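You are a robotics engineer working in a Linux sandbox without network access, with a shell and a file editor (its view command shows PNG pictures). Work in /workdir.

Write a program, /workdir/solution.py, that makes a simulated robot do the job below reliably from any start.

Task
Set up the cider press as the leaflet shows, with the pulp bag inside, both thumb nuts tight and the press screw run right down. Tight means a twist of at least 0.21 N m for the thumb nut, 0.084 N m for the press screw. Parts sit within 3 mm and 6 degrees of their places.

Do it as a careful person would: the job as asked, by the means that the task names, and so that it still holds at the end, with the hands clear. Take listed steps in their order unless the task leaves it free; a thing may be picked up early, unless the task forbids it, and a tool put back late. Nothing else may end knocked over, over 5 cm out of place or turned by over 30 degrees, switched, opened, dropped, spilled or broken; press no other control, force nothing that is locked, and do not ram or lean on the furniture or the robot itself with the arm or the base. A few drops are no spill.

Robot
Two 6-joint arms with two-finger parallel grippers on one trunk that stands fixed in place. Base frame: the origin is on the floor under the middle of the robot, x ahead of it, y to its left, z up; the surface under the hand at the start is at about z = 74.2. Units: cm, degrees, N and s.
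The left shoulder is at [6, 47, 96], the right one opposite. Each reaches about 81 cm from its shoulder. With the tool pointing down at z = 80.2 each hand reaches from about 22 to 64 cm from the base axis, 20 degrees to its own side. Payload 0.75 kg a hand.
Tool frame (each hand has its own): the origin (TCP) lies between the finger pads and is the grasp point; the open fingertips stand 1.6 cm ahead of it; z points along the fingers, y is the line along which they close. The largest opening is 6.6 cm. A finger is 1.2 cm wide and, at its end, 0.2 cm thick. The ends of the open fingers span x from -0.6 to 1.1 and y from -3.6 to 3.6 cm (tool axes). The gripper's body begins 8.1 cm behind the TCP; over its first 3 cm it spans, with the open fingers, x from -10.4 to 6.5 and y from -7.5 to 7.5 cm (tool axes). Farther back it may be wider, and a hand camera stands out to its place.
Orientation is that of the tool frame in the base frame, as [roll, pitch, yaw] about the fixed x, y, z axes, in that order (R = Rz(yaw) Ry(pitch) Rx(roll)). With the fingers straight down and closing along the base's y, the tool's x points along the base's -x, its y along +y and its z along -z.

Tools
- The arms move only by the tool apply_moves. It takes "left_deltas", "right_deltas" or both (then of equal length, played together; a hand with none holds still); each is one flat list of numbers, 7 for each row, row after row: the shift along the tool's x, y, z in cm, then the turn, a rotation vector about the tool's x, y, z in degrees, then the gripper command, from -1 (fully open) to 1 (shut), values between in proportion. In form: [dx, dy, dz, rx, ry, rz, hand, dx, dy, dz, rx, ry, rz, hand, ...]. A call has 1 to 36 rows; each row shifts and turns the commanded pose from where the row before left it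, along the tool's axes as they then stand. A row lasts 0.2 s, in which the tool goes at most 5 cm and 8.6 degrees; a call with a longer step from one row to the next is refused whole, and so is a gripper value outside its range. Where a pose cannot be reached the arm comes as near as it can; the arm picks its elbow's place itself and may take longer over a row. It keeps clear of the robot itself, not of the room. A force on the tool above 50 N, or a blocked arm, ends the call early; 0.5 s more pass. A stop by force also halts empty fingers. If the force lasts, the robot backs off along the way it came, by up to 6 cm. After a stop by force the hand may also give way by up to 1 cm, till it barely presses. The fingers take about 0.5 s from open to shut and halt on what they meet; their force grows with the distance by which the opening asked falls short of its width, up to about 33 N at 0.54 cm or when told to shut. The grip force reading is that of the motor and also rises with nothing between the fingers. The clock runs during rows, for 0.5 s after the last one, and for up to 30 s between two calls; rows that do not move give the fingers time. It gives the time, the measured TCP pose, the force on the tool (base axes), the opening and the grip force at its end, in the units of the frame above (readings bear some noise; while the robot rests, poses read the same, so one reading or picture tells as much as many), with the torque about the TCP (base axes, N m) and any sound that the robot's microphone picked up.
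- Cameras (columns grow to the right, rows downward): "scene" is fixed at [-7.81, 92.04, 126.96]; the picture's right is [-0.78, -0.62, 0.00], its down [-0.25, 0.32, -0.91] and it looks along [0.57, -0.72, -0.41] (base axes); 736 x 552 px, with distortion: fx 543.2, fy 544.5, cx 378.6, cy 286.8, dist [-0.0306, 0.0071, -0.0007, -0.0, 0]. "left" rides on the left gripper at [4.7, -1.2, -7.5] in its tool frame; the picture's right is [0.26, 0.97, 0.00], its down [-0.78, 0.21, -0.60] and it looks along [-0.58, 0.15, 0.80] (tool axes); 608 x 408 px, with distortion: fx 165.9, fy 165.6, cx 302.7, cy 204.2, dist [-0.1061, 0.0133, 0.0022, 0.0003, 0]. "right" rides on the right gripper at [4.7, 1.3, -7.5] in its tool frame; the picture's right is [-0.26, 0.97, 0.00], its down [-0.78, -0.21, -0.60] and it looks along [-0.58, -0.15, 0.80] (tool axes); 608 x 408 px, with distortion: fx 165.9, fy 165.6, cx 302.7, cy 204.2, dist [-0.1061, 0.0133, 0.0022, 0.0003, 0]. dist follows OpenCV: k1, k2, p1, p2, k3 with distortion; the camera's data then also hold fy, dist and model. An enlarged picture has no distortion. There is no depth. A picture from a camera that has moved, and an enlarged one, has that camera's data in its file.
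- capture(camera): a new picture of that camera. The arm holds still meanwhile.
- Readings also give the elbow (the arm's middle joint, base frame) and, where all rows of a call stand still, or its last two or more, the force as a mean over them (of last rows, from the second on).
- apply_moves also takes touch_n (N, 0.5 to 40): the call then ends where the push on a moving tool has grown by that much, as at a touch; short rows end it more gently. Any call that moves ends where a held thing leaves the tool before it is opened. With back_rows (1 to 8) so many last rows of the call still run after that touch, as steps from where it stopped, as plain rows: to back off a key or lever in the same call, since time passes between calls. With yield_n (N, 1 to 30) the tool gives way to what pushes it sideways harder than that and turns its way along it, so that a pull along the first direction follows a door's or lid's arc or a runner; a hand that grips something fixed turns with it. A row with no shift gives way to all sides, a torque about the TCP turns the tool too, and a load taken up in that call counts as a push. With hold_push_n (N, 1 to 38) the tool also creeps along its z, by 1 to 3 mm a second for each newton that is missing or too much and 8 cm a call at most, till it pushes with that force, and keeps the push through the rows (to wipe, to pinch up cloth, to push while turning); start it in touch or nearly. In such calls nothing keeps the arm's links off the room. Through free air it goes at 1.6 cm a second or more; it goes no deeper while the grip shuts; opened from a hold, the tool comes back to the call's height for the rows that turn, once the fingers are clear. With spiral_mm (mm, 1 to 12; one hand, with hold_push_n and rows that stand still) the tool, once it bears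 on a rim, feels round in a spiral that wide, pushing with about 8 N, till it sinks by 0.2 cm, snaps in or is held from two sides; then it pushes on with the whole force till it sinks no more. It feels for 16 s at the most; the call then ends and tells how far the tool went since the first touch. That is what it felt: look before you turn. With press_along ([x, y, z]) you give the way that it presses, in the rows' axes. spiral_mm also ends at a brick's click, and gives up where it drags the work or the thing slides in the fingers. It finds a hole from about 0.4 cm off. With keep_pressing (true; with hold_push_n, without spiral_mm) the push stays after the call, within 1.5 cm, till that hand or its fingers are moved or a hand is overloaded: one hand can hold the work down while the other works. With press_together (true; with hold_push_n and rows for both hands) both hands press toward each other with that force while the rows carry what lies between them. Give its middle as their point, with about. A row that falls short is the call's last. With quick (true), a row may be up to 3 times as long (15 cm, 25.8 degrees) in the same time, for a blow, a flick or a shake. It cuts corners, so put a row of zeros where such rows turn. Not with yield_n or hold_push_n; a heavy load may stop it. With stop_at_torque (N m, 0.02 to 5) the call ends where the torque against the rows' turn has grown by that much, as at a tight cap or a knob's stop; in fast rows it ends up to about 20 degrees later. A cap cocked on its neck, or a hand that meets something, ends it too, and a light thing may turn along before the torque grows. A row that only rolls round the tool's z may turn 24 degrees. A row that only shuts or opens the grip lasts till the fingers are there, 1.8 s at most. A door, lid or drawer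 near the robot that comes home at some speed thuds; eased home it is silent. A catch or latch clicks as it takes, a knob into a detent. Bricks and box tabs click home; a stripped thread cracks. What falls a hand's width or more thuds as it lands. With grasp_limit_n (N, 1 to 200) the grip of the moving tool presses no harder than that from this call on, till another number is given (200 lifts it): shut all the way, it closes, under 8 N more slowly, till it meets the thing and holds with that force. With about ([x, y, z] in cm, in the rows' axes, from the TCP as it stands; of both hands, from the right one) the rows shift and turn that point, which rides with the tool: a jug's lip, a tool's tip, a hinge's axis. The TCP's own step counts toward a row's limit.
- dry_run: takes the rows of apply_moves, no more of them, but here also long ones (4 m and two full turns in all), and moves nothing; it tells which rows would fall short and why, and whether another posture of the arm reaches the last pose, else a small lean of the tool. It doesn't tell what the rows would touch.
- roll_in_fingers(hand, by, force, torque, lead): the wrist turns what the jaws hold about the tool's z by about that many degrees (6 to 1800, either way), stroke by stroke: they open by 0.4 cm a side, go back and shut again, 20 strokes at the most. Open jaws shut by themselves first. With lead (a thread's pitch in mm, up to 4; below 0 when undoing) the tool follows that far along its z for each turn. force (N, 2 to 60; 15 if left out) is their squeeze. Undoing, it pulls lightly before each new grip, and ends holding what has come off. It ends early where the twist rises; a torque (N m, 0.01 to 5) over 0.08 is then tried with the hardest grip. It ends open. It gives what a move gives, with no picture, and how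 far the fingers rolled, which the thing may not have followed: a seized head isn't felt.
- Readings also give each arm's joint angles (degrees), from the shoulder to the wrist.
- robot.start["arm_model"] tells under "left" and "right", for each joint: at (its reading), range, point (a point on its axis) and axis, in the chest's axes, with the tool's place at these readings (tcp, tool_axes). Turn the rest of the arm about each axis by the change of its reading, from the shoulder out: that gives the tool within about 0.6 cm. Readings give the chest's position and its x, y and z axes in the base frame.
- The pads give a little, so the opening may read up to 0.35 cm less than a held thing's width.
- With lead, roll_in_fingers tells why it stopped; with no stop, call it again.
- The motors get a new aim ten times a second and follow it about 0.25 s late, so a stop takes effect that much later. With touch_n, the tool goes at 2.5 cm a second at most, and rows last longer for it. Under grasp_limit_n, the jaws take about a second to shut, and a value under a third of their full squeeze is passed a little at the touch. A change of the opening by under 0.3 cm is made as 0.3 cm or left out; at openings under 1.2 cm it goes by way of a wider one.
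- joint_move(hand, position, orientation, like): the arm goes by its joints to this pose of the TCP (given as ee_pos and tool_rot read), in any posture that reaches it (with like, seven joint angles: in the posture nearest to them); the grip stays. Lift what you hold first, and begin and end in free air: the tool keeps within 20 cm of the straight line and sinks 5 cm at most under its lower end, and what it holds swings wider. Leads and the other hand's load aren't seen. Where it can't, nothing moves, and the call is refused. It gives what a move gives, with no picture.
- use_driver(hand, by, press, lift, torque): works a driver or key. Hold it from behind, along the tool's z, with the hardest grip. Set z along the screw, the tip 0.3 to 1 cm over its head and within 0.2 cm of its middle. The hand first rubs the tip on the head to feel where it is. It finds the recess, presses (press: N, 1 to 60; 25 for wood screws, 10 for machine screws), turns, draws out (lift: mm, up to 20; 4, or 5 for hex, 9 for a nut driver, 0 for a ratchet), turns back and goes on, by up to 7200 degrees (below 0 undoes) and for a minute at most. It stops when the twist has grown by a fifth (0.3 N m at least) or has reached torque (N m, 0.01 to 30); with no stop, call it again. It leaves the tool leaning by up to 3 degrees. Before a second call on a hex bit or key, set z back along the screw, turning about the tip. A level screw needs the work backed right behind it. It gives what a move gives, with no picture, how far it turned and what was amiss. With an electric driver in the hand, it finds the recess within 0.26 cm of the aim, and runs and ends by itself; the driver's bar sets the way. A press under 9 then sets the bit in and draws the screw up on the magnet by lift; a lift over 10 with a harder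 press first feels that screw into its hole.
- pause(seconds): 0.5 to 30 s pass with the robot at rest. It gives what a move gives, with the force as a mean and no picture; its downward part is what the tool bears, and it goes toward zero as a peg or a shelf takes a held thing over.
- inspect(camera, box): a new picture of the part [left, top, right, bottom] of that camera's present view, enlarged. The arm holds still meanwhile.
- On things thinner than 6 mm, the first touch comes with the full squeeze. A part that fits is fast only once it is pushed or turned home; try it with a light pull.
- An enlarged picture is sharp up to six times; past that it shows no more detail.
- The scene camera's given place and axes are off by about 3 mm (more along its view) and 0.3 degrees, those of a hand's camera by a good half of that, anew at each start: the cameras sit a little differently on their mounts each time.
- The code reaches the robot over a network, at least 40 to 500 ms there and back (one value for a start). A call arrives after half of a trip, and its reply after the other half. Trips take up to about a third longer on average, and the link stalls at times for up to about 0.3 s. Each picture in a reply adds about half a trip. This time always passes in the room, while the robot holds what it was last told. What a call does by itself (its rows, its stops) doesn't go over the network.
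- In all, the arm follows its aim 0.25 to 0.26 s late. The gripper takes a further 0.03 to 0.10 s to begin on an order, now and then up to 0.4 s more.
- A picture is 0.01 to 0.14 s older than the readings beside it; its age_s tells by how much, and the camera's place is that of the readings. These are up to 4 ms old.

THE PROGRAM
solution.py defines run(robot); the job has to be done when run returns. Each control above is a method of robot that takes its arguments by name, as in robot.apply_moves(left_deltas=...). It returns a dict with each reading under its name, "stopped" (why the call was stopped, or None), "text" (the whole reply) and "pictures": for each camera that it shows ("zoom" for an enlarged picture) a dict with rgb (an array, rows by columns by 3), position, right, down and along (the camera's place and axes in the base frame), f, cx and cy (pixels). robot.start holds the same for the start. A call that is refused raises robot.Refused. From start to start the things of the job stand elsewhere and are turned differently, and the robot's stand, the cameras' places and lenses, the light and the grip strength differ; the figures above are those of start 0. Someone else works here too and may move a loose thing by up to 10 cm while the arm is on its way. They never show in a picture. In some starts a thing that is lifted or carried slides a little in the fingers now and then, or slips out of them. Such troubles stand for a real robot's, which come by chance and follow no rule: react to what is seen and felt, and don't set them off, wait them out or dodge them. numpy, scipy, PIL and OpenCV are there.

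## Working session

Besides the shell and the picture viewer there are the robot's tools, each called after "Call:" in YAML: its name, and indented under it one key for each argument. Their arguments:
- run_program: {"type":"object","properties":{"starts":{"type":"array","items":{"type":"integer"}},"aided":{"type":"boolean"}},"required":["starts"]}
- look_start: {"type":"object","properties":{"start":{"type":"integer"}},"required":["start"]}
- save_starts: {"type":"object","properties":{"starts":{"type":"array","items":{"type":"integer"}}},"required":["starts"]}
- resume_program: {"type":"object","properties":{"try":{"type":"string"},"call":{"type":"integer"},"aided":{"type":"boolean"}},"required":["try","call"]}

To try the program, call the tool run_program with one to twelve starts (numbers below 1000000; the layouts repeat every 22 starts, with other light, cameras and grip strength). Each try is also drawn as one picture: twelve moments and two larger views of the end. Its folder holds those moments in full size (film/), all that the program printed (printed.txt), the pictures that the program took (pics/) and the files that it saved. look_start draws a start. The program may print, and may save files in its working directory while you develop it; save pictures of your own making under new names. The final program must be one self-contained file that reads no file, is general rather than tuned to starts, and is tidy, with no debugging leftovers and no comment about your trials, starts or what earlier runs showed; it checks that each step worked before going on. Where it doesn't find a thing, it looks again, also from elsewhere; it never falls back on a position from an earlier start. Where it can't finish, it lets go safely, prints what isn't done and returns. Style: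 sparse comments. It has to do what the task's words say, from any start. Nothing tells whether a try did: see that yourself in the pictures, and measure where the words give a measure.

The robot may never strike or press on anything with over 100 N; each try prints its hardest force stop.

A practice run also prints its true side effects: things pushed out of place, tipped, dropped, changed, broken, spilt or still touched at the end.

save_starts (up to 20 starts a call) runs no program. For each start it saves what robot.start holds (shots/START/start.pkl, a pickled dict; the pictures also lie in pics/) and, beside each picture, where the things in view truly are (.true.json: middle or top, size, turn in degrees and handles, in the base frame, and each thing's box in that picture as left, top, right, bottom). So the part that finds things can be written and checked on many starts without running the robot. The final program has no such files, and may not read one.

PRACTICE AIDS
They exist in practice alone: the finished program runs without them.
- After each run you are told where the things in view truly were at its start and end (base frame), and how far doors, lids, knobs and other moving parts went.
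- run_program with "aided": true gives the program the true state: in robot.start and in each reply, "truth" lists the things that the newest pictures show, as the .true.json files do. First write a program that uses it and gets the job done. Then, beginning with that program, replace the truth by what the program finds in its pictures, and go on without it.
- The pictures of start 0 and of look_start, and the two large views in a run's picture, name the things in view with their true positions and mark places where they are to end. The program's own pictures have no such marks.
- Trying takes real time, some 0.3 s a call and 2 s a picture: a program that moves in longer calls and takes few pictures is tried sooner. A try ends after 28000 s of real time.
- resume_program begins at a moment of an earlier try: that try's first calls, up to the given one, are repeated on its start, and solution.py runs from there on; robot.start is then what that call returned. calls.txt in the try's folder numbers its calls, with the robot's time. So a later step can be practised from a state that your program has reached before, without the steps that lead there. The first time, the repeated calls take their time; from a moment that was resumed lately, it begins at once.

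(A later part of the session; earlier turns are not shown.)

```bash
cd /workdir && cat src/e_belief.py src/f_arm.py
```

```text
# ---------------------------------------------------------------- what is known

def twists(R, p):
    """Twists about the origin for shifts along the columns of R and turns about them through p."""
    return np.block([[R, np.cross(p, R.T).T * RAD], [np.zeros((3, 3)), R]])


class Belief:
    """A Kalman filter over the arms' errors, the table's height, the kit's scale and the parts' poses."""

    def __init__(self, table):
        self.x, self.P = np.array([table, 1.0]), np.diag([0.8, 0.04]) ** 2
        self.parts, self.arms = [], []

    table = property(lambda self: self.x[0])
    scale = property(lambda self: self.x[1])
    known = property(lambda self: [part for part in self.parts if part.known and getattr(part.parent, "known", True)])

    def grow(self, sigma):
        slot = slice(len(self.x), len(self.x) + len(sigma))
        self.x, self.P = np.pad(self.x, (0, len(sigma))), np.pad(self.P, (0, len(sigma)))
        self.fade(slot, 0, sigma)
        return slot

    def fade(self, slot, keep, sigma):
        self.x[slot] *= keep
        self.P[slot] *= keep
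        self.P[:, slot] *= keep
        self.P[slot, slot] += np.diag(np.square(sigma)) * (1 - keep ** 2)

    def placed(self, arm):
        others = [other for other in self.arms if other is not arm]
        return ([(part.solids, part.pose(), self.scale) for part in self.known]
                + [(arm.jaws() + BODY[:1], arm.pose(), 1)] + [(other.jaws() + BODY, other.pose(), 1) for other in others])

    def trace(self, arm, view, parts):
        view.T = arm.camera()
        placed = self.placed(arm)
        traces = {part: Trace(view, placed, self.known.index(part)) for part in parts}
        return {part: trace for part, trace in traces.items() if len(trace) >= 8}

    def slopes(self, arm, part, trace):
        """The trace's pixels, their slopes in a shift, a turn and the scale, and those seven's in the state."""
        T = part.pose()
        P = at(T, trace.p * self.scale)
        uv, J = trace.view.slopes(P)
        middle = P.mean(0)
        spin = np.cross((P - middle)[:, None], J) * RAD
        growth = J @ (P - T[:3, 3])[:, :, None] / self.scale
        G = twists(np.eye(3), -middle) @ (part.twist() - arm.camera_twist())
        return uv, np.concatenate([J, spin, growth], 2), np.r_[G, np.eye(1, len(self.x), 1)]

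    def solve(self, prior, terms):
        G = np.concatenate([G for G, _, _ in terms])
        H = block_diag(*[H for _, H, _ in terms])
        b = np.concatenate([b for _, _, b in terms])
        gain = self.P @ G.T @ np.linalg.inv(np.eye(len(G)) + H @ G @ self.P @ G.T)
        self.x = prior + gain @ (b + H @ G @ (self.x - prior))
        return self.P - gain @ H @ G @ self.P

    def align(self, arm, view, traces, prior):
        """Shifts each part bodily onto its edges; gives the pixels that its points may still be off."""
        terms, left = [], 1.0
        for part, trace in traces.items():
            _, J, G = self.slopes(arm, part, trace)
            C, mean = G @ self.P @ G.T, J.mean(0)
            rest = np.sqrt(np.einsum("nij,jk,nik->", J - mean, C, J - mean) / len(J) / 2)
            found = trace.best_shift(mean @ C @ mean.T, int(np.clip(0.7 * rest, 1, 6)))
            terms.append((G, mean.T @ mean, mean.T @ found))
            left = max(left, rest)
        self.solve(prior, terms)
        return min(left, 8)

    def term(self, arm, part, trace, sigma):
        uv, J, G = self.slopes(arm, part, trace)
        miss, merit = trace.misses(uv, sigma)
        A = np.einsum("ni,nij->nj", trace.normal, J)
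        _, line, count = np.unique(trace.line, return_inverse=True, return_counts=True)
        noise = 0.3 ** 2 + (0.012 * trace.view.f[0] / trace.far) ** 2
        weight = merit / noise / (1 + count[line] / 4)
        H, b = A.T @ (A * weight[:, None]), A.T @ (miss * weight)
        sight = unit(at(part.pose(), trace.p.mean(0)) - trace.view.T[:3, 3])
        floor = block_diag(0.02 ** 2 * np.eye(3) + 0.12 ** 2 * np.outer(sight, sight), 0.25 ** 2 * np.eye(3), 0.002 ** 2)
        limit = np.linalg.inv(np.eye(7) + H @ floor)
        return G, limit @ H, limit @ b

    def observe(self, arm, view, parts, needed=0.4):
        """Fits the parts to the picture; gives for each the share of its edges that were found."""
        prior, shares = self.x.copy(), dict.fromkeys(parts, 0.0)
        traces = self.trace(arm, view, parts)
        if not traces:
            return shares
        fine = 0.7 + 0.025 * view.f[0] / min(trace.far.mean() for trace in traces.values())
        rough = max(self.align(arm, view, traces, prior), 1.5 * fine)
        for sigmas in ([rough] * 2 + [np.sqrt(rough * fine)] * 3, [1.3 * fine] * 2 + [fine] * 2):
            traces = self.trace(arm, view, parts)
            for trace in traces.values():
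                trace.search(int(2.5 * sigmas[0]) + 2)
            for sigma in sigmas if traces else ():
                view.T = arm.camera()
                P = self.solve(prior, [self.term(arm, part, trace, sigma) for part, trace in traces.items()])
        view.T = arm.camera()
        for part, trace in traces.items():
            shares[part] = trace.share(view.project(at(part.pose(), trace.p * self.scale)), fine)
        found = [part for part in traces if shares[part] >= needed]
        if found and len(found) == len(traces):
            self.P = (P + P.T) / 2
            return shares
        self.x = prior
        return {**shares, **self.observe(arm, view, found, needed)}

    def best_fit(self, arm, view, parts, slot, guesses):
        """Fits the parts from several changes to the slot, or to its last angle, and keeps the best fit."""
        x, P = self.x, self.P
        best = (0.39, x, P)
        for guess in guesses:
            self.x, self.P = x.copy(), P.copy()
            self.x[slot][-np.size(guess):] += guess
            best = max(best, (self.observe(arm, view, parts)[parts[0]], self.x, self.P), key=lambda fit: fit[0])
            if best[0] > 0.85:
                break
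        share, self.x, self.P = best
        return share


class Part:
    """A thing whose pose is held against its parent: a hand, another part or, for None, the table."""

    def __init__(self, belief, name, solids, level=0.0, period=0, two_ended=False, heavy=False):
        self.belief, self.name, self.solids = belief, name, solids
        self.level, self.period, self.two_ended, self.heavy = level, period, two_ended, heavy
        self.points = cloud(solids)
        self.slot = belief.grow(np.zeros(6))
        self.parent, self.start, self.known = None, np.eye(4), False
        belief.parts.append(self)

    def put(self, parent, T, sigma):
        self.parent, self.start, self.known = parent, T, True
        self.belief.fade(self.slot, 0, np.zeros(6))
        self.doubt(sigma)

    def doubt(self, sigma):
        """Widens the pose's spread; in a hand, the part turns about the fingers."""
        A = twists(np.eye(3), -self.start[:3, 3] * (self.parent in self.belief.arms))
        self.belief.P[self.slot, self.slot] += A @ np.diag(np.square(sigma)) @ A.T

    def rests(self):
        return [self.sized(rest) for rest in RESTS.get(self.name, [np.eye(4)])]

    def likes(self, step=0):
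        """Turns that leave the part looking the same, or turns about its axis by this step."""
        ends = [np.eye(4)] + [self.sized(lying(180, height=self.level))] * self.two_ended
        return [end @ frame(rz(a)) for end in ends for a in range(0, 360, step or self.period or 20)]

    def relabel(self, like):
        self.start = self.local() @ like
        self.belief.x[self.slot] = 0

    def local(self):
        return nudge(self.start, self.belief.x[self.slot])

    def ground(self):
        return shift(z=self.belief.table) if self.parent is None else self.parent.pose()

    def pose(self):
        return self.ground() @ self.local()

    def twist(self):
        if self.parent is None:
            J = np.zeros((6, len(self.belief.x)))
            J[2, 0] = 1
        else:
            J = self.parent.twist()
        J[:, self.slot] = twists(self.ground()[:3, :3], self.pose()[:3, 3])
        return J

    def sized(self, T):
        return frame(T[:3, :3], T[:3, 3] * self.belief.scale)

    def point(self, x=0.0, y=0.0, z=0.0):
        return at(self.pose(), np.array([x, y, z]) * self.belief.scale)

    def body(self, T=None):
        return at(self.pose() if T is None else T, self.points * self.belief.scale)

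    def distance(self, P, T=None):
        local = at(inv(self.pose() if T is None else T), P) / self.belief.scale
        box = np.maximum(local - self.points.max(0), self.points.min(0) - local).max(1)
        near = local[box < 5]
        return self.belief.scale * (min(solid.distance(near).min() for solid in self.solids) if len(near) else box.min())


# ---------------------------------------------------------------- arms

class Arm:
    """Joints, as read: waist, shoulder, elbow, forearm, wrist, roll. Poses are true ones, as far as known."""

    OFFSETS = [1.0, 0.7, 0.8, 2.5, 2.5, 5.0]
    FLEX = [0.04, 0.08, 0.08, 0.12, 0.16, 0.2]
    MOUNT = [0.17] * 3 + [0.2] * 3
    FOOT = [0.35] * 3 + [0.4, 0.4, 0]
    PLAY = np.array([0.2, 0.75, 0.45, 0.15, 0.25, 0.18])
    SAG = np.array([0, -0.45, 0.05, 0, 0, 0])
    GIVE = np.array([0.6, 0.12, 0.24, 0.6, 0.47, 0])

    def __init__(self, robot, belief, side):
        self.robot, self.belief, self.side = robot, belief, side
        model = robot.start["arm_model"][side]
        self.limits = np.delete(model["range"], 2, 0)
        shoulder, elbow, wrist = (np.array(model["point"][k]) for k in (1, 3, 5))
        self.shoulder = shoulder + robot.start["chest position"]
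        self.links = norm(elbow - shoulder), norm(wrist - elbow), norm(model["tcp"] - wrist)
        self.bend = model["at"][3] - angle(elbow - shoulder, wrist - elbow)
        self.offsets, self.flex, self.mount, self.foot = map(belief.grow, (self.OFFSETS, self.FLEX, self.MOUNT, self.FOOT))
        self.play = self.PLAY
        self.read(robot.start)
        self.command, self.way, self.grip, self.held = self.q + self.SAG, np.zeros(6), -1.0, 0.0
        self.wide = View(robot.start["pictures"][side])
        self.lens = inv(self.fk(self.q)) @ self.wide.T
        self.senses = np.sign((np.delete(model["axis"], 2, 0) * self.chain(self.q)[2]).sum(1))
        belief.arms.append(self)

    def chain(self, q):
        upper = rz(q[0]) @ turn([0, q[1] + self.bend, 0])
        fore = upper @ turn([0, q[2] - self.bend, 0]) @ rz(q[3])
        R = fore @ turn([0, q[4], 0]) @ rz(q[5])
        elbow = self.shoulder + self.links[0] * upper[:, 2]
        wrist = elbow + self.links[1] * fore[:, 2]
        return (frame(R, wrist + self.links[2] * R[:, 2]), np.array([self.shoulder] * 2 + [elbow] + [wrist] * 3),
                np.array([UP, upper[:, 1], upper[:, 1], fore[:, 2], fore[:, 1], R[:, 2]]))

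    def fk(self, q):
        return self.chain(q)[0]

    def ik(self, T, flipped):
        a, b, c = self.links
        w = T[:3, 3] - c * T[:3, 2] - self.shoulder
        fold = np.arccos(np.clip((w @ w - a * a - b * b) / (2 * a * b), -1, 1))
        lean = angle(w, UP) - np.arctan2(b * np.sin(fold), a + b * np.cos(fold)) / RAD
        R = (rz(heading(w)) @ turn([0, lean + fold / RAD, 0])).T @ T[:3, :3]
        sign = -1 if flipped else 1
        return np.array([heading(w), lean - self.bend, fold / RAD + self.bend,
                         heading(sign * R[:, 2]), sign * angle(R[:, 2], UP), heading(sign * R[2] * [-1, 1, 0])])

    def error(self):
        return self.belief.x[self.offsets] + self.belief.x[self.flex]

    def seat(self):
        return nudge(shift(*self.shoulder), self.belief.x[self.foot]) @ shift(*-self.shoulder)

    def joints_for(self, T, like=None):
        """Joint angles with the wrist bent the same way as in like, or else the way that leaves more room."""
        flips = (False, True) if like is None else [like[4] < 0]
        return max((wrap(self.ik(inv(self.seat()) @ T, flipped) - self.error()) for flipped in flips),
                   key=lambda q: min(self.room(q) - 10 * (q[4] < 0), 20) + 6 * (q[4] * self.q[4] > 0))

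    def room(self, q, wrist=12):
        """Degrees to spare before a joint's end, the straight elbow or the straight wrist."""
        return min((q - self.limits[:, 0]).min(), (self.limits[:, 1] - q).min(), q[2] - self.bend - 16, abs(q[4]) - wrist)

    def pose(self, q=None):
        return self.seat() @ self.fk((self.q if q is None else q) + self.error())

    def twist(self):
        _, points, hinges = self.chain(self.q + self.error())
        J = np.zeros((6, len(self.belief.x)))
        J[:, self.offsets] = J[:, self.flex] = np.c_[np.cross(points, hinges) * RAD, hinges].T
        J[:, self.foot] = twists(np.eye(3), self.shoulder)
        return J

    def camera(self):
        return self.pose() @ nudge(self.lens, self.belief.x[self.mount])

    def camera_twist(self):
        J = self.twist()
        J[:, self.mount] = twists(self.pose()[:3, :3], self.camera()[:3, 3])
        return J

    def read(self, reply):
        side = self.side
        R = Rotation.from_euler("xyz", reply[side + "_tool_rot"], degrees=True).as_matrix()
        self.q = self.ik(frame(R, reply[side + "_ee_pos"]), reply[side + "_joint angles"][5] < 0)
        self.opening, self.force = reply[side + "_opening"], np.array(reply[side + "_wrist_force"])
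        self.torque = -float(R[:, 2] @ reply[side + "_moment"])

    def call(self, control, **arguments):
        before = self.q
        reply = getattr(self.robot, control)(**arguments)
        for arm in self.belief.arms:
            arm.read(reply)
        self.belief.fade(self.flex, 0.99 * np.exp(-norm(self.q - before) / 60), self.FLEX)
        if reply["stopped"] or "out of reach" in reply["text"]:
            reply["stopped"] = reply["stopped"] or "out of reach"
            self.lose_command()
        for arm in self.belief.arms:
            for part in arm.load():
                if arm.grip > 0.99 and arm.opening < 0.6 * arm.held:
                    part.put(None, shift(z=-self.belief.table) @ part.pose(), np.zeros(6))
                    part.known = False
                    raise Dropped(f"the {part.name} slipped from the {arm.side} hand")
        return reply

    def picture(self, points=None, margin=0.0):
        """A picture, enlarged around the points if there are any."""
        if points is None:
            shot = self.robot.capture(camera=self.side)["pictures"][self.side]
        else:
            self.wide.T = self.camera()
            uv, size = self.wide.project(points), self.wide.size
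            low, high = np.clip(uv.min(0) - margin, 0, size), np.clip(uv.max(0) + margin, 0, size)
            half = size / 2 * np.clip(((high - low) / size).max(), 0.17, 1)
            middle = np.clip((low + high) / 2, half, size - half)
            box = [int(v) for v in np.r_[middle - half, middle + half]]
            shot = self.robot.inspect(camera=self.side, box=box)["pictures"]["zoom"]
        view = View(shot)
        self.q = self.ik(view.T @ inv(self.lens), self.q[4] < 0)
        view.T = self.camera()
        return view

    def rows(self, command):
        A, B = self.fk(self.command), self.fk(command)
        step = inv(A) @ B
        n = int(max(norm(step[:3, 3]) / 4.8, norm(turn_of(step[:3, :3])) / 8.3)) + 1
        if n > 1:
            return [v for c in np.linspace(self.command, command, n + 1)[1:] for v in self.rows(c)]
        self.command = command
        return [float(v) for v in (*step[:3, 3], *turn_of(step[:3, :3]), self.grip)]

    def follow(self, path, free=True, **options):
        """Runs through joint angles, each command leading by the joint's friction."""
        for k in range(1, len(path)):
            if path[k][4] * path[0][4] < 0:
                return self.follow(path[:k]) or self.flip(path[k]) or self.follow(path[k:])
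        rows, held, first = [], self.q.copy(), self.way.copy()
        for q in path:
            moves = np.abs(q - held) > np.where((q - held) * self.way > 0, 0, 0.06)
            way = np.where(moves, np.sign(q - held), self.way)
            turns = way != self.way
            if (self.play * turns).max() > 0.3 and norm(q - held) < 2:
                rows += self.rows(np.where(turns, held + self.SAG + 0.8 * way * self.play, self.command))
            self.way, held = way, np.where(moves, q, held)
            rows += self.rows(np.where(moves, q + self.SAG + way * self.play, self.command))
        start, reply = self.q, None
        for k in range(0, len(rows), 7 * 36):
            reply = self.call("apply_moves", **{self.side + "_deltas": rows[k:k + 7 * 36]}, **options)
            if reply["stopped"]:
                return reply["stopped"]
        if free:
            travel = np.abs(self.q - start)
            over = np.clip((self.q - held) * self.way, -0.3, 0.3) * (first * self.way < 0) * (travel < 8)
            self.play = np.clip(self.play - 0.05 * over, 0.6 * self.PLAY, 1.7 * self.PLAY)
            lead = np.clip(self.command - self.q - self.SAG, -self.play, self.play)
            lead = np.where((self.q - start) * self.way > 0.3, self.way * self.play, lead)
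            self.command = self.command + np.minimum(0.6 + travel / 20, 1) * (self.q + self.SAG + lead - self.command)
        return None

    def flip(self, q):
        """Bends the wrist the other way; rows cannot lead it through its straight position."""
        T, self.command = self.fk(q + self.SAG), q + self.SAG
        return self.call("joint_move", hand=self.side, position=T[:3, 3].tolist(), like=np.insert(q * self.senses, 2, 0).tolist(),
                         orientation=Rotation.from_matrix(T[:3, :3]).as_euler("xyz", degrees=True).tolist())["stopped"]

    def lose_command(self):
        self.command, self.way = self.q + self.SAG, np.zeros(6)

    def eased(self, length):
        """Shares of a way that takes this many rows at full speed, with a soft start and end."""
        length *= 1 + 1.5 * any(part.heavy for part in self.load())
        n = int(np.ceil(length + min(2.5 * np.sqrt(length), 2.5)))
        speed = np.minimum(np.minimum(np.arange(1, n + 1) / 2, np.arange(n, 0, -1) / 3.5), 1)
        return np.cumsum(speed) / speed.sum()

    def line(self, T, speed=3.0, start=None):
        start = self.q if start is None else start
        A = self.pose(start)
        d = gap(A, T)
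        return [self.joints_for(nudge(A, t * d), start) for t in self.eased(max(norm(d[:3]), norm(d[3:]) / 2, 1e-3) / speed)]

    def arc(self, q, start=None):
        start = self.q if start is None else start
        if start[4] * q[4] < 0:
            a, b = (start + np.clip((abs(start[4]) + side) / abs(q[4] - start[4]), 0, 1) * (q - start) for side in (-9, 9))
            return self.arc(a, start) + [b] + self.arc(q, b)
        poses = [self.fk(start + t * (q - start)) for t in np.linspace(0, 1, 6)]
        steps = np.array([gap(A, B) for A, B in zip(poses, poses[1:])])
        length = 5 * max(np.linalg.norm(steps[:, :3], axis=1).max() / 4, np.linalg.norm(steps[:, 3:], axis=1).max() / 7.5)
        return [start + t * (q - start) for t in self.eased(max(length, 1e-3))]

    def glide(self, T, speed=3.0, **options):
        path = self.line(T, speed)
        if np.abs(np.diff([self.q] + path, axis=0)).max() > 60:
            raise Trouble(f"the {self.side} wrist cannot follow")
        return self.follow(path, **options)

    def pulling(self, T, force):
        """The joint angles to ask for so that the hand stands at T while it exerts this force."""
        q = self.joints_for(T)
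        tool, points, hinges = self.chain(q)
        return q + self.GIVE * (np.cross(tool[:3, 3] - points, force) * hinges).sum(1) / 100

    def off(self, T):
        d = gap(self.pose(), T)
        return norm(d[:3]) + 0.1 * norm(d[3:])

    def fingers(self, opening, squeeze=200):
        self.grip = float(np.clip(1 - opening / 3.3, -1, 1))
        self.call("apply_moves", **{self.side + "_deltas": [0] * 6 + [self.grip]}, grasp_limit_n=squeeze)

    def roll(self, to, step=23.5, **options):
        """Turns the last joint alone; tells whether it was stopped."""
        by = to - self.command[5]
        n = int(abs(by) / step) + 1
        self.command, self.way[5] = np.r_[self.command[:5], to], np.sign(by)
        rows = [0, 0, 0, 0, 0, float(by / n), self.grip] * n
        return bool(self.call("apply_moves", **{self.side + "_deltas": rows}, **options)["stopped"])

    def spare(self, T):
        return self.room(self.joints_for(T))

    def stretch(self, point):
        """Centimetres to spare with the hand straight down at this point."""
        return 0.962 * sum(self.links[:2]) - norm(point + self.links[2] * UP - self.shoulder)

    def within(self, T):
        """The pose, drawn toward the shoulder as far as it takes to reach it."""
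        inward = unit(flat(self.shoulder - T[:3, 3]))
        for _ in range(25):
            if self.joints_for(T)[2] - self.bend > 20:
                break
            T = moved(T, inward)
        return T

    def aimed(self, point, tilt, swerve=0.0, roll=0.0):
        """The hand's axes for pointing down at a point, tilted away from the shoulder."""
        return rz(heading(point - self.shoulder) + swerve) @ turn([0, 180 - tilt, 0]) @ rz(swerve + roll)

    def lookout(self, point, distance, tilt=0.0, swerve=0.0, roll=0.0):
        """A pose within reach from which the camera sees the point along the fingers."""
        for more in range(0, 50, 5):
            R = self.aimed(point, tilt + more, swerve, roll)
            T = frame(R, point - distance * R[:, 2] - R @ self.lens[:3, 3])
            if self.spare(T) > 5:
                break
        return self.within(T)

    def load(self):
        return [part for part in self.belief.known if part.parent is self]

    def jaws(self):
        return finger_solids(self.opening + 0.14 * (self.grip > 0.99))

    def shape(self, opening=None):
        """Points of the hand and, unless an opening is given, of what it holds; in its own frame."""
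        spread = [0, (self.opening if opening is None else opening) / 2, 0]
        return np.concatenate([FINGER_CLOUD + spread, (FINGER_CLOUD + spread) * [1, -1, 1], BODY_CLOUD]
                              + [part.body(part.local()) for part in self.load() if opening is None])

    def distance(self, P):
        T, points, hinges = self.chain(self.q + self.error())
        P = at(inv(self.seat()), P)
        along = np.clip((P - points[2]) @ hinges[3], 0, self.links[1])
        forearm = np.linalg.norm(P - points[2] - along[:, None] * hinges[3], axis=1).min() - 4
        local = at(inv(T), P)
        return min(forearm, *(solid.distance(local).min() for solid in self.jaws() + BODY))
```

```bash
cd /workdir && cat src/g_find.py
```

```text
# ---------------------------------------------------------------- finding things

# Mean and spread of log brightness, log red/green and log green/blue, against the table's colour.
COLOURS = {NOTHING: ([-0.1, 0, 0], [0.3, 0.025, 0.05]), DARK: ([-1.4, -0.38, 0.13], [0.6, 0.13, 0.1]),
           RED: ([-0.75, 0.65, 0.05], [0.4, 0.2, 0.2]), WOOD: ([-0.7, 0.19, 0.3], [0.4, 0.08, 0.13]),
           CLOTH: ([-0.3, 0.05, 0.2], [0.25, 0.05, 0.1]), RACK: ([-1.4, 0.21, 0.14], [0.5, 0.08, 0.13]),
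           BRASS: ([-0.5, 0.19, 0.85], [0.45, 0.12, 0.35]), STEEL: ([-0.25, -0.06, -0.09], [0.45, 0.05, 0.07]),
           UNKNOWN: ([-1, 0, 0], [1.2, 0.3, 0.3])}
BENCH = np.array([[18.0, -60.0], [82.0, 68.0]])


def cells(P):
    """Where points lie on a chart of the table, 1 cm a cell."""
    return tuple(np.moveaxis(np.clip(np.round(P[..., :2]).astype(int) + [0, 70], 0, [99, 149]), -1, 0))


class Sight:
    """A view with what fills it: the open table, known things or the hands."""

    def __init__(self, arm, view):
        self.view, self.table, self.q, self.placed = view, arm.belief.table, arm.q, arm.belief.placed(arm)
        grid = np.mgrid[2:view.size[1]:5, 2:view.size[0]:5][::-1].transpose(1, 2, 0)
        uv = grid.reshape(-1, 2)
        self.rays, self.open = view.rays(uv), np.ones(grid.shape[:2], np.float32)
        self.cover(self.placed)
        ground = view.on_level(uv, self.table)[:, :2]
        bare = (self.open.ravel() > 0) & np.all((ground > BENCH[0] + 8) & (ground < BENCH[1] - 8), 1)
        self.soft = cv2.blur(view.rgb, (3, 3))
        rgb = self.soft[uv[:, 1], uv[:, 0]][bare if bare.sum() > 50 else slice(None)] + 4.0
        rgb = rgb[rgb.sum(1) >= 0.7 * np.percentile(rgb.sum(1), 80)]
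        burnt, self.white = rgb.max(1) > 254, np.median(rgb, 0)
        if 20 < (~burnt).sum() < burnt.sum():
            self.white = unit(np.median(rgb[~burnt], 0)) * norm(self.white) * (0.85 + 0.3 * burnt.mean())

    def cover(self, placed):
        self.open *= first_hit(placed, self.view.T[:3, 3], self.rays)[2].reshape(self.open.shape) < 0

    def open_at(self, P, uv):
        ahead = (P - self.view.T[:3, 3]) @ self.view.T[:3, 2] > 8
        return ahead & (self.view.sample(self.open, (uv - 2) / 5) > 0.99)

    def table_votes(self, P):
        """1 where these points look like the bare table, -1 where they don't, 0 where they aren't seen."""
        uv = self.view.project(P)
        light = self.view.sample(self.soft, uv).sum(-1) > 0.55 * self.white.sum()
        return self.open_at(P, uv) * np.where(light, 1, -1)

    def evidence(self, uv):
        """For each material, how likely it is that these pixels show it."""
        r, g, b = np.moveaxis(np.log((self.view.sample(self.soft, uv) + 4.0) / self.white), -1, 0)
        colour = np.stack([(r + g + b) / 3, r - g, g - b], -1).astype(np.float32)
        odds = {material: (1 + (((colour - np.float32(mean)) / np.float32(spread)) ** 2).sum(-1) / 6) ** -4.5 / np.prod(spread)
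                for material, (mean, spread) in COLOURS.items()}
        total = sum(odds.values())
        return {material: np.float32(o / total) for material, o in odds.items()}

    def odds(self, material, P):
        """From -1 to 1: how much these points look like the material rather than like what is known there."""
        view, eye = self.view, self.view.T[:3, 3]
        uv = np.mgrid[0:view.size[1]:2, 0:view.size[0]:2][::-1].transpose(1, 2, 0)
        far, known, _ = (a.reshape(uv.shape[:2]) for a in first_hit(self.placed, eye, view.rays(uv)))
        evidence = self.evidence(uv)
        rival = evidence[UNKNOWN] + sum(e * (known == m) for m, e in evidence.items())
        uv = view.project(P) / 2
        seen = view.sample(np.float32(np.minimum(far, 200)), uv) > np.linalg.norm(P - eye, axis=-1)
        return np.where(seen, view.sample((evidence[material] - rival) / (evidence[material] + rival), uv), -0.25)

    def likeness(self, arm, parts):
        """How well the colours agree with the parts standing where they are believed to."""
        uv = self.view.project(np.concatenate([part.body() for part in parts]))
        uv = uv[self.view.inside(uv)]
        if len(uv) < 10:
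            return 0.0
        _, material, owner = first_hit(arm.belief.placed(arm), self.view.T[:3, 3], self.view.rays(uv))
        evidence, own = self.evidence(uv), np.isin(owner, [arm.belief.known.index(part) for part in parts])
        hits = [evidence[m][own & (material == m)] for m in set(material[own]) & set(COLOURS) - {UNKNOWN}]
        return float(np.concatenate(hits).mean()) if hits else 0.0

    def candidates(self, part, zone, count=3):
        """The best poses for the part, by its outline and colours in the picture redrawn from above."""
        scale = part.belief.scale
        z, density = self.table + part.level * scale, 3.0
        rest = part.rests()[0]
        size = np.linalg.norm(part.body(rest)[:, :2], axis=1).max() + 1.5
        xs, ys = (np.arange(zone[0][k] - size, zone[1][k] + size, 1 / density) for k in (0, 1))
        P = np.stack([*np.meshgrid(xs, ys), np.full((len(ys), len(xs)), z)], -1)
        uv = self.view.project(P)
        clear = np.float32(self.open_at(P, uv))
        chart = View(dict(rgb=self.view.sample(self.view.rgb, uv), f=400 * density, cx=len(xs) // 2, cy=len(ys) // 2,
                          right=[1, 0, 0], down=[0, 1, 0], along=UP, position=[0, 0, -400]))
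        evidence = {m: e * clear for m, e in self.evidence(uv).items()}
        clear = cv2.erode(clear, np.ones((3, 3)))
        edges, faces = self.template(part, rest, size)
        reach = int(size * density) + 1
        best, best_yaw = np.zeros((2, len(ys) - 2 * reach, len(xs) - 2 * reach), np.float32)
        for yaw in np.arange(0, (part.period or 1) if rest[2, 2] > 0.9 else 360, min(90 / size, 10)):
            R = rz(yaw)[:2, :2]
            marks = [(p, chart.edge_map(round((way + yaw) / 22.5), sign, 1, clear), 1 / len(edges)) for p, way, sign in edges]
            score = np.zeros_like(best)
            for p, image, weight in marks + [(p, evidence[material], weight) for p, material, weight in faces]:
                u, v = np.round(R @ p * density).astype(int) + reach
                score += np.float32(weight) * image[v:v + best.shape[0], u:u + best.shape[1]]
            best_yaw[score > best], best = yaw, np.maximum(score, best)
        found = []
        for _ in range(count):
            _, score, _, (u, v) = cv2.minMaxLoc(best)
            found.append((score, frame(rz(best_yaw[v, u]), [xs[u + reach], ys[v + reach], 0]) @ rest))
            cv2.circle(best, (u, v), int(0.6 * size * density), 0, -1)
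        return found

    @staticmethod
    def template(part, rest, size):
        """Edges (place, direction, sign) and faces (place, material, weight) of the part seen from above."""
        scale = part.belief.scale
        placed, eye = [(part.solids, rest, scale)], np.array([0, 0, 400.0])
        above = View(dict(rgb=np.zeros((300, 300, 3), np.uint8), f=3200, cx=150, cy=150,
                          right=[1, 0, 0], down=[0, -1, 0], along=-UP, position=eye))
        trace = Trace(above, placed, 0, 3)
        P = at(rest, trace.p * scale)
        level = np.flatnonzero(np.abs(P[:, 2] - part.level * scale) < 1.5)
        edges = [(P[i, :2], -heading(trace.normal[i]), int(trace.sign[i])) for i in level[::len(level) // 60 + 1]]
        P = np.random.default_rng(0).uniform(-size, size, (3000, 3)) * [1, 1, 0]
        P = P[np.linalg.norm(P, axis=1) < size]
        far, material, owner = first_hit(placed, eye, (P - eye) / 400)
        on = np.flatnonzero(np.isin(material, list(COLOURS)) & (np.abs(400 - far - part.level * scale) < 3.5))[:60]
        away = np.linalg.norm(P[:, None] - P[owner >= 0][:400], axis=2).min(1)
        around = np.flatnonzero((owner < 0) & (away > 0.8) & (away < 2.2))[:30]
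        main = np.bincount(material[on]).argmax()
        return edges, ([(P[i, :2], material[i], 1 / len(on)) for i in on]
                       + [(P[i, :2], main, -0.7 / len(around)) for i in around])


class Haze:
    """How much each spot over a zone of the table looks like each of a part's materials, in several sights."""

    def __init__(self, part, sights, top, zone, height, step):
        P = np.stack(np.meshgrid(*(np.arange(*ends, step) for ends in (*zone.T, (-0.2, height))), indexing="ij"), -1)
        self.part, self.corner, self.step, self.random = part, P[0, 0, 0], step, np.random.default_rng(0)
        self.middle, self.layers = part.body(np.eye(4)).mean(0), []
        for material in dict.fromkeys(solid.material for solid in part.solids):
            volume = np.mean([sight.odds(material, P + sight.table * UP) for sight in sights], 0)
            volume[cv2.dilate(top, np.ones((5, 5)))[cells(P)] == 0] = -0.5
            points = np.concatenate([self.core(solid) for solid in part.solids if solid.material == material])
            self.layers.append((volume, self.random.permutation(points)[:60] * part.belief.scale - self.middle, len(points) ** 0.5))

    @staticmethod
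    def core(solid):
        P = 0.85 * cloud([solid]) + 0.15 * at(solid.T, solid.points).mean(0)
        return P[solid.distance(P) < 0]

    def scores(self, R, p):
        clouds = [points @ R.transpose(0, 2, 1) + p[:, None] for _, points, _ in self.layers]
        fills = [map_coordinates(volume, ((P - self.corner) / self.step).T, order=1, cval=-2).mean(0)
                 for (volume, _, _), P in zip(self.layers, clouds)]
        return np.average(fills, 0, [weight for _, _, weight in self.layers]) - 0.01 * clouds[0][..., 2].min(1)

    def score(self, T):
        return self.scores(T[None, :3, :3], at(T, [self.middle]))[0]

    def likely_poses(self, rest=None, count=2):
        """Unlike poses in which the part fills the haze best: resting thus on the table, or anyhow."""
        part, random, (volume, points, _) = self.part, self.random, self.layers[0]
        seeds = np.transpose(np.unravel_index(random.choice(np.argsort(volume, None)[-1500:], 6000), volume.shape))
        if rest is None:
            R, free = Rotation.from_quat(random.normal(size=(6000, 4))).as_matrix(), np.ones(6)
        else:
            R, free = Rotation.from_rotvec(random.uniform(0, 2 * np.pi, (6000, 1)) * UP).as_matrix() @ rest[:3, :3], [1, 1, 0, 0, 0, 1]
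        p = seeds * self.step + self.corner - np.einsum("nij,nj->ni", R, random.choice(points, 6000))
        if rest is not None:
            p[:, 2] = at(rest, self.middle)[2]
        best = self.scores(R, p)
        for size, kept in zip(np.geomspace(1.2, 0.12, 150), np.geomspace(500, 60, 150)):
            order = np.argsort(-best)[:int(kept)]
            R, p, best = R[order], p[order], best[order]
            d = random.normal(0, size, (len(p), 6)) * free * (random.random((len(p), 6)) < 0.6)
            turned, shifted = Rotation.from_rotvec(0.3 * d[:, 3:]).as_matrix() @ R, p + d[:, :3]
            new = self.scores(turned, shifted)
            R[new > best], p[new > best], best = turned[new > best], shifted[new > best], np.maximum(new, best)
        found = []
        for k in np.argsort(-best):
            T = frame(R[k], p[k] - R[k] @ self.middle)
            if len(found) < count and all(max(part.distance([P], E) for P in part.body(T)[::3]) > 0.4 for _, E in found):
                found.append((best[k], T))
        return found

    def guesses(self):
        """Poses over the table for a part that may have fallen; the likeliest first."""
        found = [c for rest in self.part.rests() for c in self.likely_poses(rest)] + self.likely_poses(count=4)
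        found.sort(key=lambda c: -c[0])
        log("guesses", [round(float(s), 2) for s, _ in found])
        return [T for score, T in found if score > max(found[0][0] - 0.3, 0) and not (self.part.heavy and T[2, 2] < -0.4)]
```

```bash
cd /workdir && cat src/h_bench.py
```

```text
# ---------------------------------------------------------------- moving, looking and handling

ON_TABLE = np.array([0.7, 0.7, 0.2, 0.4, 0.4, 4.0])
IN_HAND = np.array([0.15, 0.06, 0.15, 1.0, 1.5, 1.0])
ANYHOW = np.array([0.5, 0.5, 0.4, 7.0, 7.0, 7.0])
NUDGED = np.array([0.5, 0.5, 0.03, 0.05, 0.05, 2.0])
JOGGED = np.array([0.08, 0.08, 0.05, 0.03, 0.03, 0.4])
SEATED = np.array([0.08, 0.08, 0.08, 0.4, 0.4, 1.0])
ASKEW = np.array([0.25, 0.25, 0.3, 2.5, 2.5, 0.0])


def downward(p, tilt=0.0, way=0.0):
    return frame(rz(way) @ turn([0, 180 - tilt, 0]), p)


def about(limit, step):
    return sorted(range(-limit, limit + 1, step), key=abs)


def distances(P):
    chart = np.ones((100, 150), np.uint8)
    chart[cells(P)] = 0
    return cv2.distanceTransform(chart, cv2.DIST_L2, 5)


def right_of(y):
    return np.mgrid[0:100, -70:y, 0:1].reshape(3, -1).T


class Bench:
    def __init__(self, robot):
        self.belief = belief = Belief(74.2)
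        self.left, self.right = Arm(robot, belief, "left"), Arm(robot, belief, "right")
        self.base = Part(belief, "base", base_solids(), 4.4, 180)
        self.rack = Part(belief, "rack", rack_solids(), 2.0, 180)
        self.staves = [Part(belief, "stave", stave_solids(), STAVE_LENGTH, 180, two_ended=True) for _ in SLOTS]
        self.hoop = Part(belief, "hoop", hoop_solids(), HOOP_HEIGHT)
        self.bag = Part(belief, "bag", bag_solids(), 9.6, heavy=True)
        self.plate = Part(belief, "plate", plate_solids(), 0.8)
        self.beam = Part(belief, "beam", beam_solids(), BEAM_HEIGHT, 180)
        self.nuts = [Part(belief, "nut", nut_solids(), NUT_HEIGHT, two_ended=True) for _ in range(2)]
        self.screw = Part(belief, "screw", screw_solids(), 1.3, 180)
        self.holder = Part(belief, "holder", holder_solids(), 3.73, 90)
        self.top, self.back, self.surveys = None, np.inf, 0

    table = property(lambda self: self.belief.table)
    scale = property(lambda self: self.belief.scale)

    def other(self, arm):
        return self.left if arm is self.right else self.right

    def aboard(self, carrier):
        return [part for part in self.belief.known if part.parent is carrier]

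    def clearance(self, arm, T, ignore=(), opening=None, sweep=(0,)):
        P = at(T, arm.shape(opening))
        P = np.concatenate([P + d for d in sweep])
        things = [part for part in self.belief.known if part.parent is not arm] + [self.other(arm)]
        x, y, z = P.T
        leaflet = np.maximum(self.back + 0.55 * (z - self.table) - x, 14 - y) + 1
        deck, shoulders = np.maximum(x - 18.2, z - 83.4), np.hypot(x - 6, np.abs(y) - 47) - 8
        return min(np.min([z - self.table + 0.55, x - 3, leaflet, deck, shoulders]),
                   *(thing.distance(P) for thing in things if thing not in ignore))

    def merit(self, arm, T, ignore=(), opening=None):
        """0 for a pose with room to come and go, falling below -10 for one that is out of reach or touches something."""
        q = arm.joints_for(T)
        spare = arm.room(q)
        if spare < 0:
            return spare - 100
        clear = self.clearance(arm, T, ignore, opening, (0, 3 * UP, 8 * UP, -5 * T[:3, 2]))
        return 20 * min(clear - 0.5, 0) + min(clear - 2, 0) + min(spare - 20, 0) / 10 - abs(q[5]) / 150

    def way_up(self, arm, T):
        """The step, a centimetre high, by which the hand best rises from T."""
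        def clear(way):
            return min(self.clearance(arm, T, sweep=[k * way for k in (3, 6, 9, 13)]), 2.5) - norm(flat(way))

        return UP if clear(UP) > 2 else max([UP, *(UP + circle(0.4, 8))], key=clear)

    def routes(self, arm, ends, like):
        """Ways up, across and down: first the direct ones, from the lowest on, then those that swerve."""
        (start, _, _), (T, _, _) = ends
        low, high = sorted((start[2, 3], T[2, 3]))
        for aside in (None, *circle(8, 6)):
            for level in (*np.arange(low, high - 3, 7), *(high + np.array([0, 4, 8, 12, 17, 23]))):
                A, B = (arm.within(moved(E, (level - E[2, 3]) * up)) if level > E[2, 3] else E for E, _, up in ends)
                path = [arm.q] + (arm.line(A) if norm(A[:3, 3] - start[:3, 3]) > 0.5 else [])
                q = arm.joints_for(B, like)
                if aside is not None:
                    middle = (path[-1] + q) / 2
                    path += arm.arc(arm.joints_for(arm.within(moved(arm.pose(middle), aside)), middle), path[-1])
                path += arm.arc(q, path[-1])
                path += arm.line(T, start=q) if norm(B[:3, 3] - T[:3, 3]) > 0.5 else []
                if all(np.abs(a - b).max() < 30 or a[4] * b[4] < 0 for a, b in zip(path, path[1:])):
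                    yield 0.01 * max(level - high, 0) + 0.3 * (aside is not None), path

    def travel(self, arm, T, like=None):
        """Goes to T by the lowest way that keeps clear of everything."""
        ends = [(E, self.clearance(arm, E), self.way_up(arm, E)) for E in (arm.pose(), T)]
        best = (-0.85, None)
        for cost, path in self.routes(arm, ends, arm.joints_for(T, like)) if ends[1][1] > 0 else ():
            rooms = [arm.room(q, wrist=-90) for q in path]
            worst = min(0, min(rooms) - min(2, rooms[0], rooms[-1]))
            for pose in map(arm.pose, path[1:]):
                if worst - cost <= best[0]:
                    break
                wanted = min(3.0, *(0.8 * clear - 0.2 + norm((pose - E)[:3, 3] * [0.35, 0.35, 0.1]) for E, clear, _ in ends))
                worst = min(worst, (self.clearance(arm, pose) - wanted) / max(wanted, 0.5))
            best = max(best, (worst - cost, path), key=lambda choice: choice[0])
            if worst >= 0 and best[1] is path or cost >= 0.3 > -best[0]:
                break
        if best[1] is None:
            raise Trouble(f"no clear way for the {arm.side} arm")
        if best[0] < -0.3: log("tight way", best[0])
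        if arm.follow(best[1][1:]):
            raise Trouble(f"the {arm.side} arm was stopped")

    def park(self, arm, aside=35):
        T = downward([26, aside * np.sign(arm.shoulder[1]), self.table + 34], 0, -90 * (aside < 35))
        if arm.off(T) > 3:
            self.travel(arm, T)

    def calibrate(self):
        """Finds the base and learns each arm's errors from a round of looks at it."""
        belief, base = self.belief, self.base
        self.park(self.right)
        for arm, side in ((self.left, 1), (self.right, -1)):
            self.travel(arm, downward([36, 3 + 6 * side, 106], 28, -12 * side))
            if not base.known:
                self.find_base(arm)
            spread, views = belief.P.copy(), []
            for distance, tilt, swerve, roll in ((42, 30, 0, 0), (36, 28, 0, 25), (34, 30, 30, 65), (34, 30, -30, 10),
                                                 (32, 20, -20, -50), (32, 15, 0, -95), (34, 42, 15, -20)):
                self.travel(arm, arm.lookout(base.point(z=5), distance, tilt, swerve * side, roll * side))
                views.append((arm.picture(at(base.pose(), circle(11, 8, 4)), 12), arm.q))
                belief.best_fit(arm, views[-1][0], [base], arm.offsets, about(8 * (len(views) < 3), 4))
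            belief.P, shares = spread, []
            for view, arm.q in views:
                belief.fade(arm.flex, 0.4, arm.FLEX)
                shares.append(belief.observe(arm, view, [base])[base])
            if np.median(shares) < 0.6:
                raise Trouble("the base does not show clearly")
            self.park(arm)

    def find_base(self, arm):
        for _ in range(3):
            sight = Sight(arm, arm.picture())
            score, T = sight.candidates(self.base, BENCH, 1)[0]
            if score > 0.7:
                self.base.put(None, T, [3, 3, 0.01, 0.05, 0.05, 6])
                if self.belief.best_fit(arm, sight.view, [self.base], self.base.slot, range(0, 180, 12)) > 0.6:
                    return
            self.base.known = False
            self.travel(arm, moved(arm.pose(), [0, 14 if arm.pose()[1, 3] < 12 else -26, 0]))
        raise Trouble("the base is not to be seen")

    def survey(self):
        """Wide pictures of the whole table, each time from other places."""
        sights, jog = [], 4 * bool(self.surveys) * bearing(130 * self.surveys)
        self.surveys += 1
        for arm, side in ((self.right, -1), (self.left, 1)):
            self.park(self.other(arm))
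            for x, y, tilt in ((32, 10, 8), (50, 16, 38), (52, 36, 38), (31, 40, 6)):
                self.travel(arm, arm.within(downward(jog + [x, y * side, self.table + 31], tilt)))
                sights.append(Sight(arm, arm.picture()))
        return sights

    def scout(self, point):
        """The arm that is to look at this point, with the other one out of its way."""
        arm = self.left if point[1] > -6 else self.right
        if self.other(arm).pose()[1, 3] * np.sign(arm.shoulder[1]) > -28:
            self.park(self.other(arm))
        return arm

    def viewpoint(self, arm, part):
        middle = part.body().mean(0)
        size = np.linalg.norm(part.body() - middle, axis=1).max()
        poses = [arm.lookout(middle, 17 + 1.2 * size + back, tilt, swerve)
                 for back in (0, 6, 12) for tilt, swerve in ((12, 0), (22, 50), (22, -50))]
        seen = [np.mean(first_hit(self.belief.placed(arm)[:-2], at(T, arm.lens[:3, 3]), part.body() - at(T, arm.lens[:3, 3]))[2]
                        == self.belief.known.index(part)) for T in poses]
        merits = [self.merit(arm, T) + 4 * share - 0.1 * k for k, (T, share) in enumerate(zip(poses, seen))]
        return poses[int(np.argmax(merits))]

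    def confirm(self, arm, part, T):
        """Looks closely at where the part seems to lie, and keeps it there if it does."""
        belief = self.belief
        self.lay(part, T)
        viewpoint, part.known = self.viewpoint(arm, part), False
        if self.merit(arm, viewpoint) < -8:
            return False
        self.travel(arm, viewpoint)
        x, P, part.known = belief.x.copy(), belief.P.copy(), True
        view = arm.picture(part.body(), 16)
        share = belief.best_fit(arm, view, [part], part.slot, about(90, 6) if part is self.base else about(8 * (part.period > 0), 4))
        view.T = arm.camera()
        likeness = min(Sight(arm, view).likeness(arm, parts) for parts in [[part]] + [self.aboard(part)] * (part is self.rack) if parts)
        log("confirm", part.name, part.point(), share, likeness)
        if share < 0.45 or share + 2 * min(likeness, 0.25) < 1:
            belief.x, belief.P, part.known = x, P, False
        return part.known

    def lay(self, part, T):
        """Takes the part to lie at T on the table."""
        if part is self.screw or not any(np.allclose(T[2], rest[2], atol=0.01) for rest in part.rests()):
            part.put(None, T, ANYHOW)
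        else:
            part.put(None, T, ON_TABLE * [1, 1, 1, 1, 1, part.period > 0 or abs(T[2, 2]) < 0.9])

    def pick_out(self, part, sights, zone=BENCH):
        """Tries the likeliest places for the part in the sights."""
        found = sorted((c for sight in sights for c in sight.candidates(part, zone)), key=lambda c: -c[0])
        tried = []
        for score, T in found:
            on_table = self.top[cells(T[:3, 3] + circle(np.ptp(part.points[:, 0]) / 2 + 4, 24))].mean() > 0.4
            if score > 0.6 and on_table and len(tried) < 7 and all(norm(T[:3, 3] - p) > 2.5 for p in tried):
                tried.append(T[:3, 3])
                log("candidate", part.name, score)
                if self.confirm(self.scout(T[:3, 3]), part, T):
                    for sight in sights:
                        sight.cover([(part.solids, part.pose(), self.scale)])
                    return True
        return False

    def trial(self, arm, part, T, sights):
        """Fits the part to all the sights from T on; gives the shares of its edges and colours that agree."""
        belief, q, results = self.belief, arm.q, []
        self.lay(part, T)
        for sight in sights + sights[:1]:
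            arm.q = sight.q
            belief.fade(arm.flex, 0.5, arm.FLEX)
            share = belief.observe(arm, sight.view, [part], 0.35)[part]
            results.append((share, sight.likeness(arm, [part, *self.aboard(part)])))
        arm.q = q
        log("trial", part.name, part.body().mean(0), part.pose()[2, :3], np.round(results, 2).T.tolist())
        return np.mean(sorted(results[1:])[-3:], 0)

    def identify(self, arm, part, sights, middle, hints=()):
        """Puts the part at the pose near this point that agrees best with the sights, if any does."""
        belief, zone = self.belief, middle[:2] + [[-20, -20], [20, 20]]
        haze = part not in (self.base, self.rack) and Haze(part, sights, self.top, zone, middle[2] - self.table + 17, 0.5)
        poses = [moved(T, -self.table * UP) for T in hints] + (haze.guesses() if haze else [])
        if part not in self.staves:
            poses += [sight.candidates(part, zone, 1)[0][1] for sight in sights]
        x, P = belief.x, belief.P
        best = (-np.inf, x, P, part.parent, part.start, False)
        for k, T in enumerate(poses):
            belief.x, belief.P = x.copy(), P.copy()
            share, likeness = self.trial(arm, part, T, sights)
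            fill, hinted = haze and haze.score(part.local()), k < len(hints)
            score = share + likeness + 0.5 * max(fill, 0) + 0.08 * hinted + 0.1 * (part.pose()[2, 2] > 0.9)
            log("score", score, fill)
            if share > 0.45 and (likeness > 0.25 and (hinted or fill >= 0) or share > 0.8) and score > best[0]:
                best = (score, belief.x, belief.P, None, part.start, True)
        _, belief.x, belief.P, part.parent, part.start, part.known = best
        log("search", part.name, best[0], part.body().mean(0), part.pose()[2, :3])

    def search(self, part, middle, hints=()):
        """Looks from several sides for the part near this point; tells whether it is found."""
        arm, sights = self.scout(middle), []
        if not arm.load():
            arm.grip = -1.0
        for tilt, swerve in ((8, 0), (32, 75), (38, 0), (32, -75)):
            poses = [arm.lookout(middle, distance, tilt, swerve, -0.6 * swerve) for distance in (32, 38, 44)]
            T = next((T for T in poses if self.clearance(arm, T) > 3 and arm.spare(T) > 3), None)
            if T is not None:
                self.travel(arm, T)
                sights.append(Sight(arm, arm.picture(middle + circle(16, 8))))
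        if sights:
            self.identify(arm, part, sights, middle, hints)
        return part.known

    def find_again(self, part, hints=()):
        """Looks for a part that is not where it was: around that place and on top of the press, then all over the table."""
        low, top, hints = (self.table + 2) * UP, self.base.point(z=POST_TOP), [part.pose(), *hints]
        places = [flat(part.body().mean(0)) + low]
        if norm(flat(places[0] - top)) < 20 and part is not self.base:
            places.insert(part.parent is not self.base or part.point()[2] < self.table + 10, top)
        if any(self.search(part, place, hints) for place in places):
            return
        sights, tried = self.survey(), []
        if part not in self.staves and self.pick_out(part, sights):
            return
        for T in Haze(part, sights, self.top, BENCH, 9, 0.7).guesses() if part not in (self.base, self.rack) else ():
            middle = flat(part.body(T).mean(0)) + low
            if len(tried) < 3 and all(norm(middle - p) > 8 for p in tried):
                tried.append(middle)
                if self.search(part, middle):
                    return
        raise Trouble(f"the {part.name} is not to be found")

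    def find_kit(self):
        sights = self.survey()
        P = np.mgrid[0:100, -70:80, 0:1][..., 0].transpose(1, 2, 0) + self.table * UP
        self.top = np.uint8(cv2.blur(np.float32(sum(sight.table_votes(P) for sight in sights)), (3, 3)) > 0)
        for stave, slot in zip(self.staves, SLOTS):
            stave.put(self.rack, stave.sized(slot), [0.08, 0.08, 0.05, 1.0, 1.0, 1.5])
        for part in (self.beam, self.plate, self.hoop, self.bag, *self.nuts, self.rack, self.screw):
            if not part.known and not self.pick_out(part, sights):
                raise Trouble(f"the {part.name} is not to be found")
        self.pick_out(self.holder, sights, self.screw.point()[:2] + [[-18, -18], [18, 18]])
        self.chart_table(self.top)
        self.park(self.right)

    def chart_table(self, light):
        """Charts the free table: light, of a piece with where the kit lies, and short of the leaflet behind it."""
        known = np.concatenate([part.body()[:, 1::-1] for part in self.belief.known]) + [70, 0]
        outline = cv2.convexHull(np.int32(known.round()))
        self.back = max(part.body()[:, 0].max() for part in (self.hoop, self.bag, self.plate)) + 2
        light[int(self.back):, 84:] = 0
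        light = cv2.morphologyEx(cv2.fillConvexPoly(light, outline, 1), cv2.MORPH_OPEN, np.ones((7, 7)))
        pieces = cv2.connectedComponents(light)[1]
        self.top = cv2.fillConvexPoly(np.uint8(pieces == pieces[cells(self.base.point())]), outline, 1)

    def inland(self):
        """A chart of how far it is to the edge of the free table."""
        return cv2.distanceTransform(self.top, cv2.DIST_L2, 5)
```

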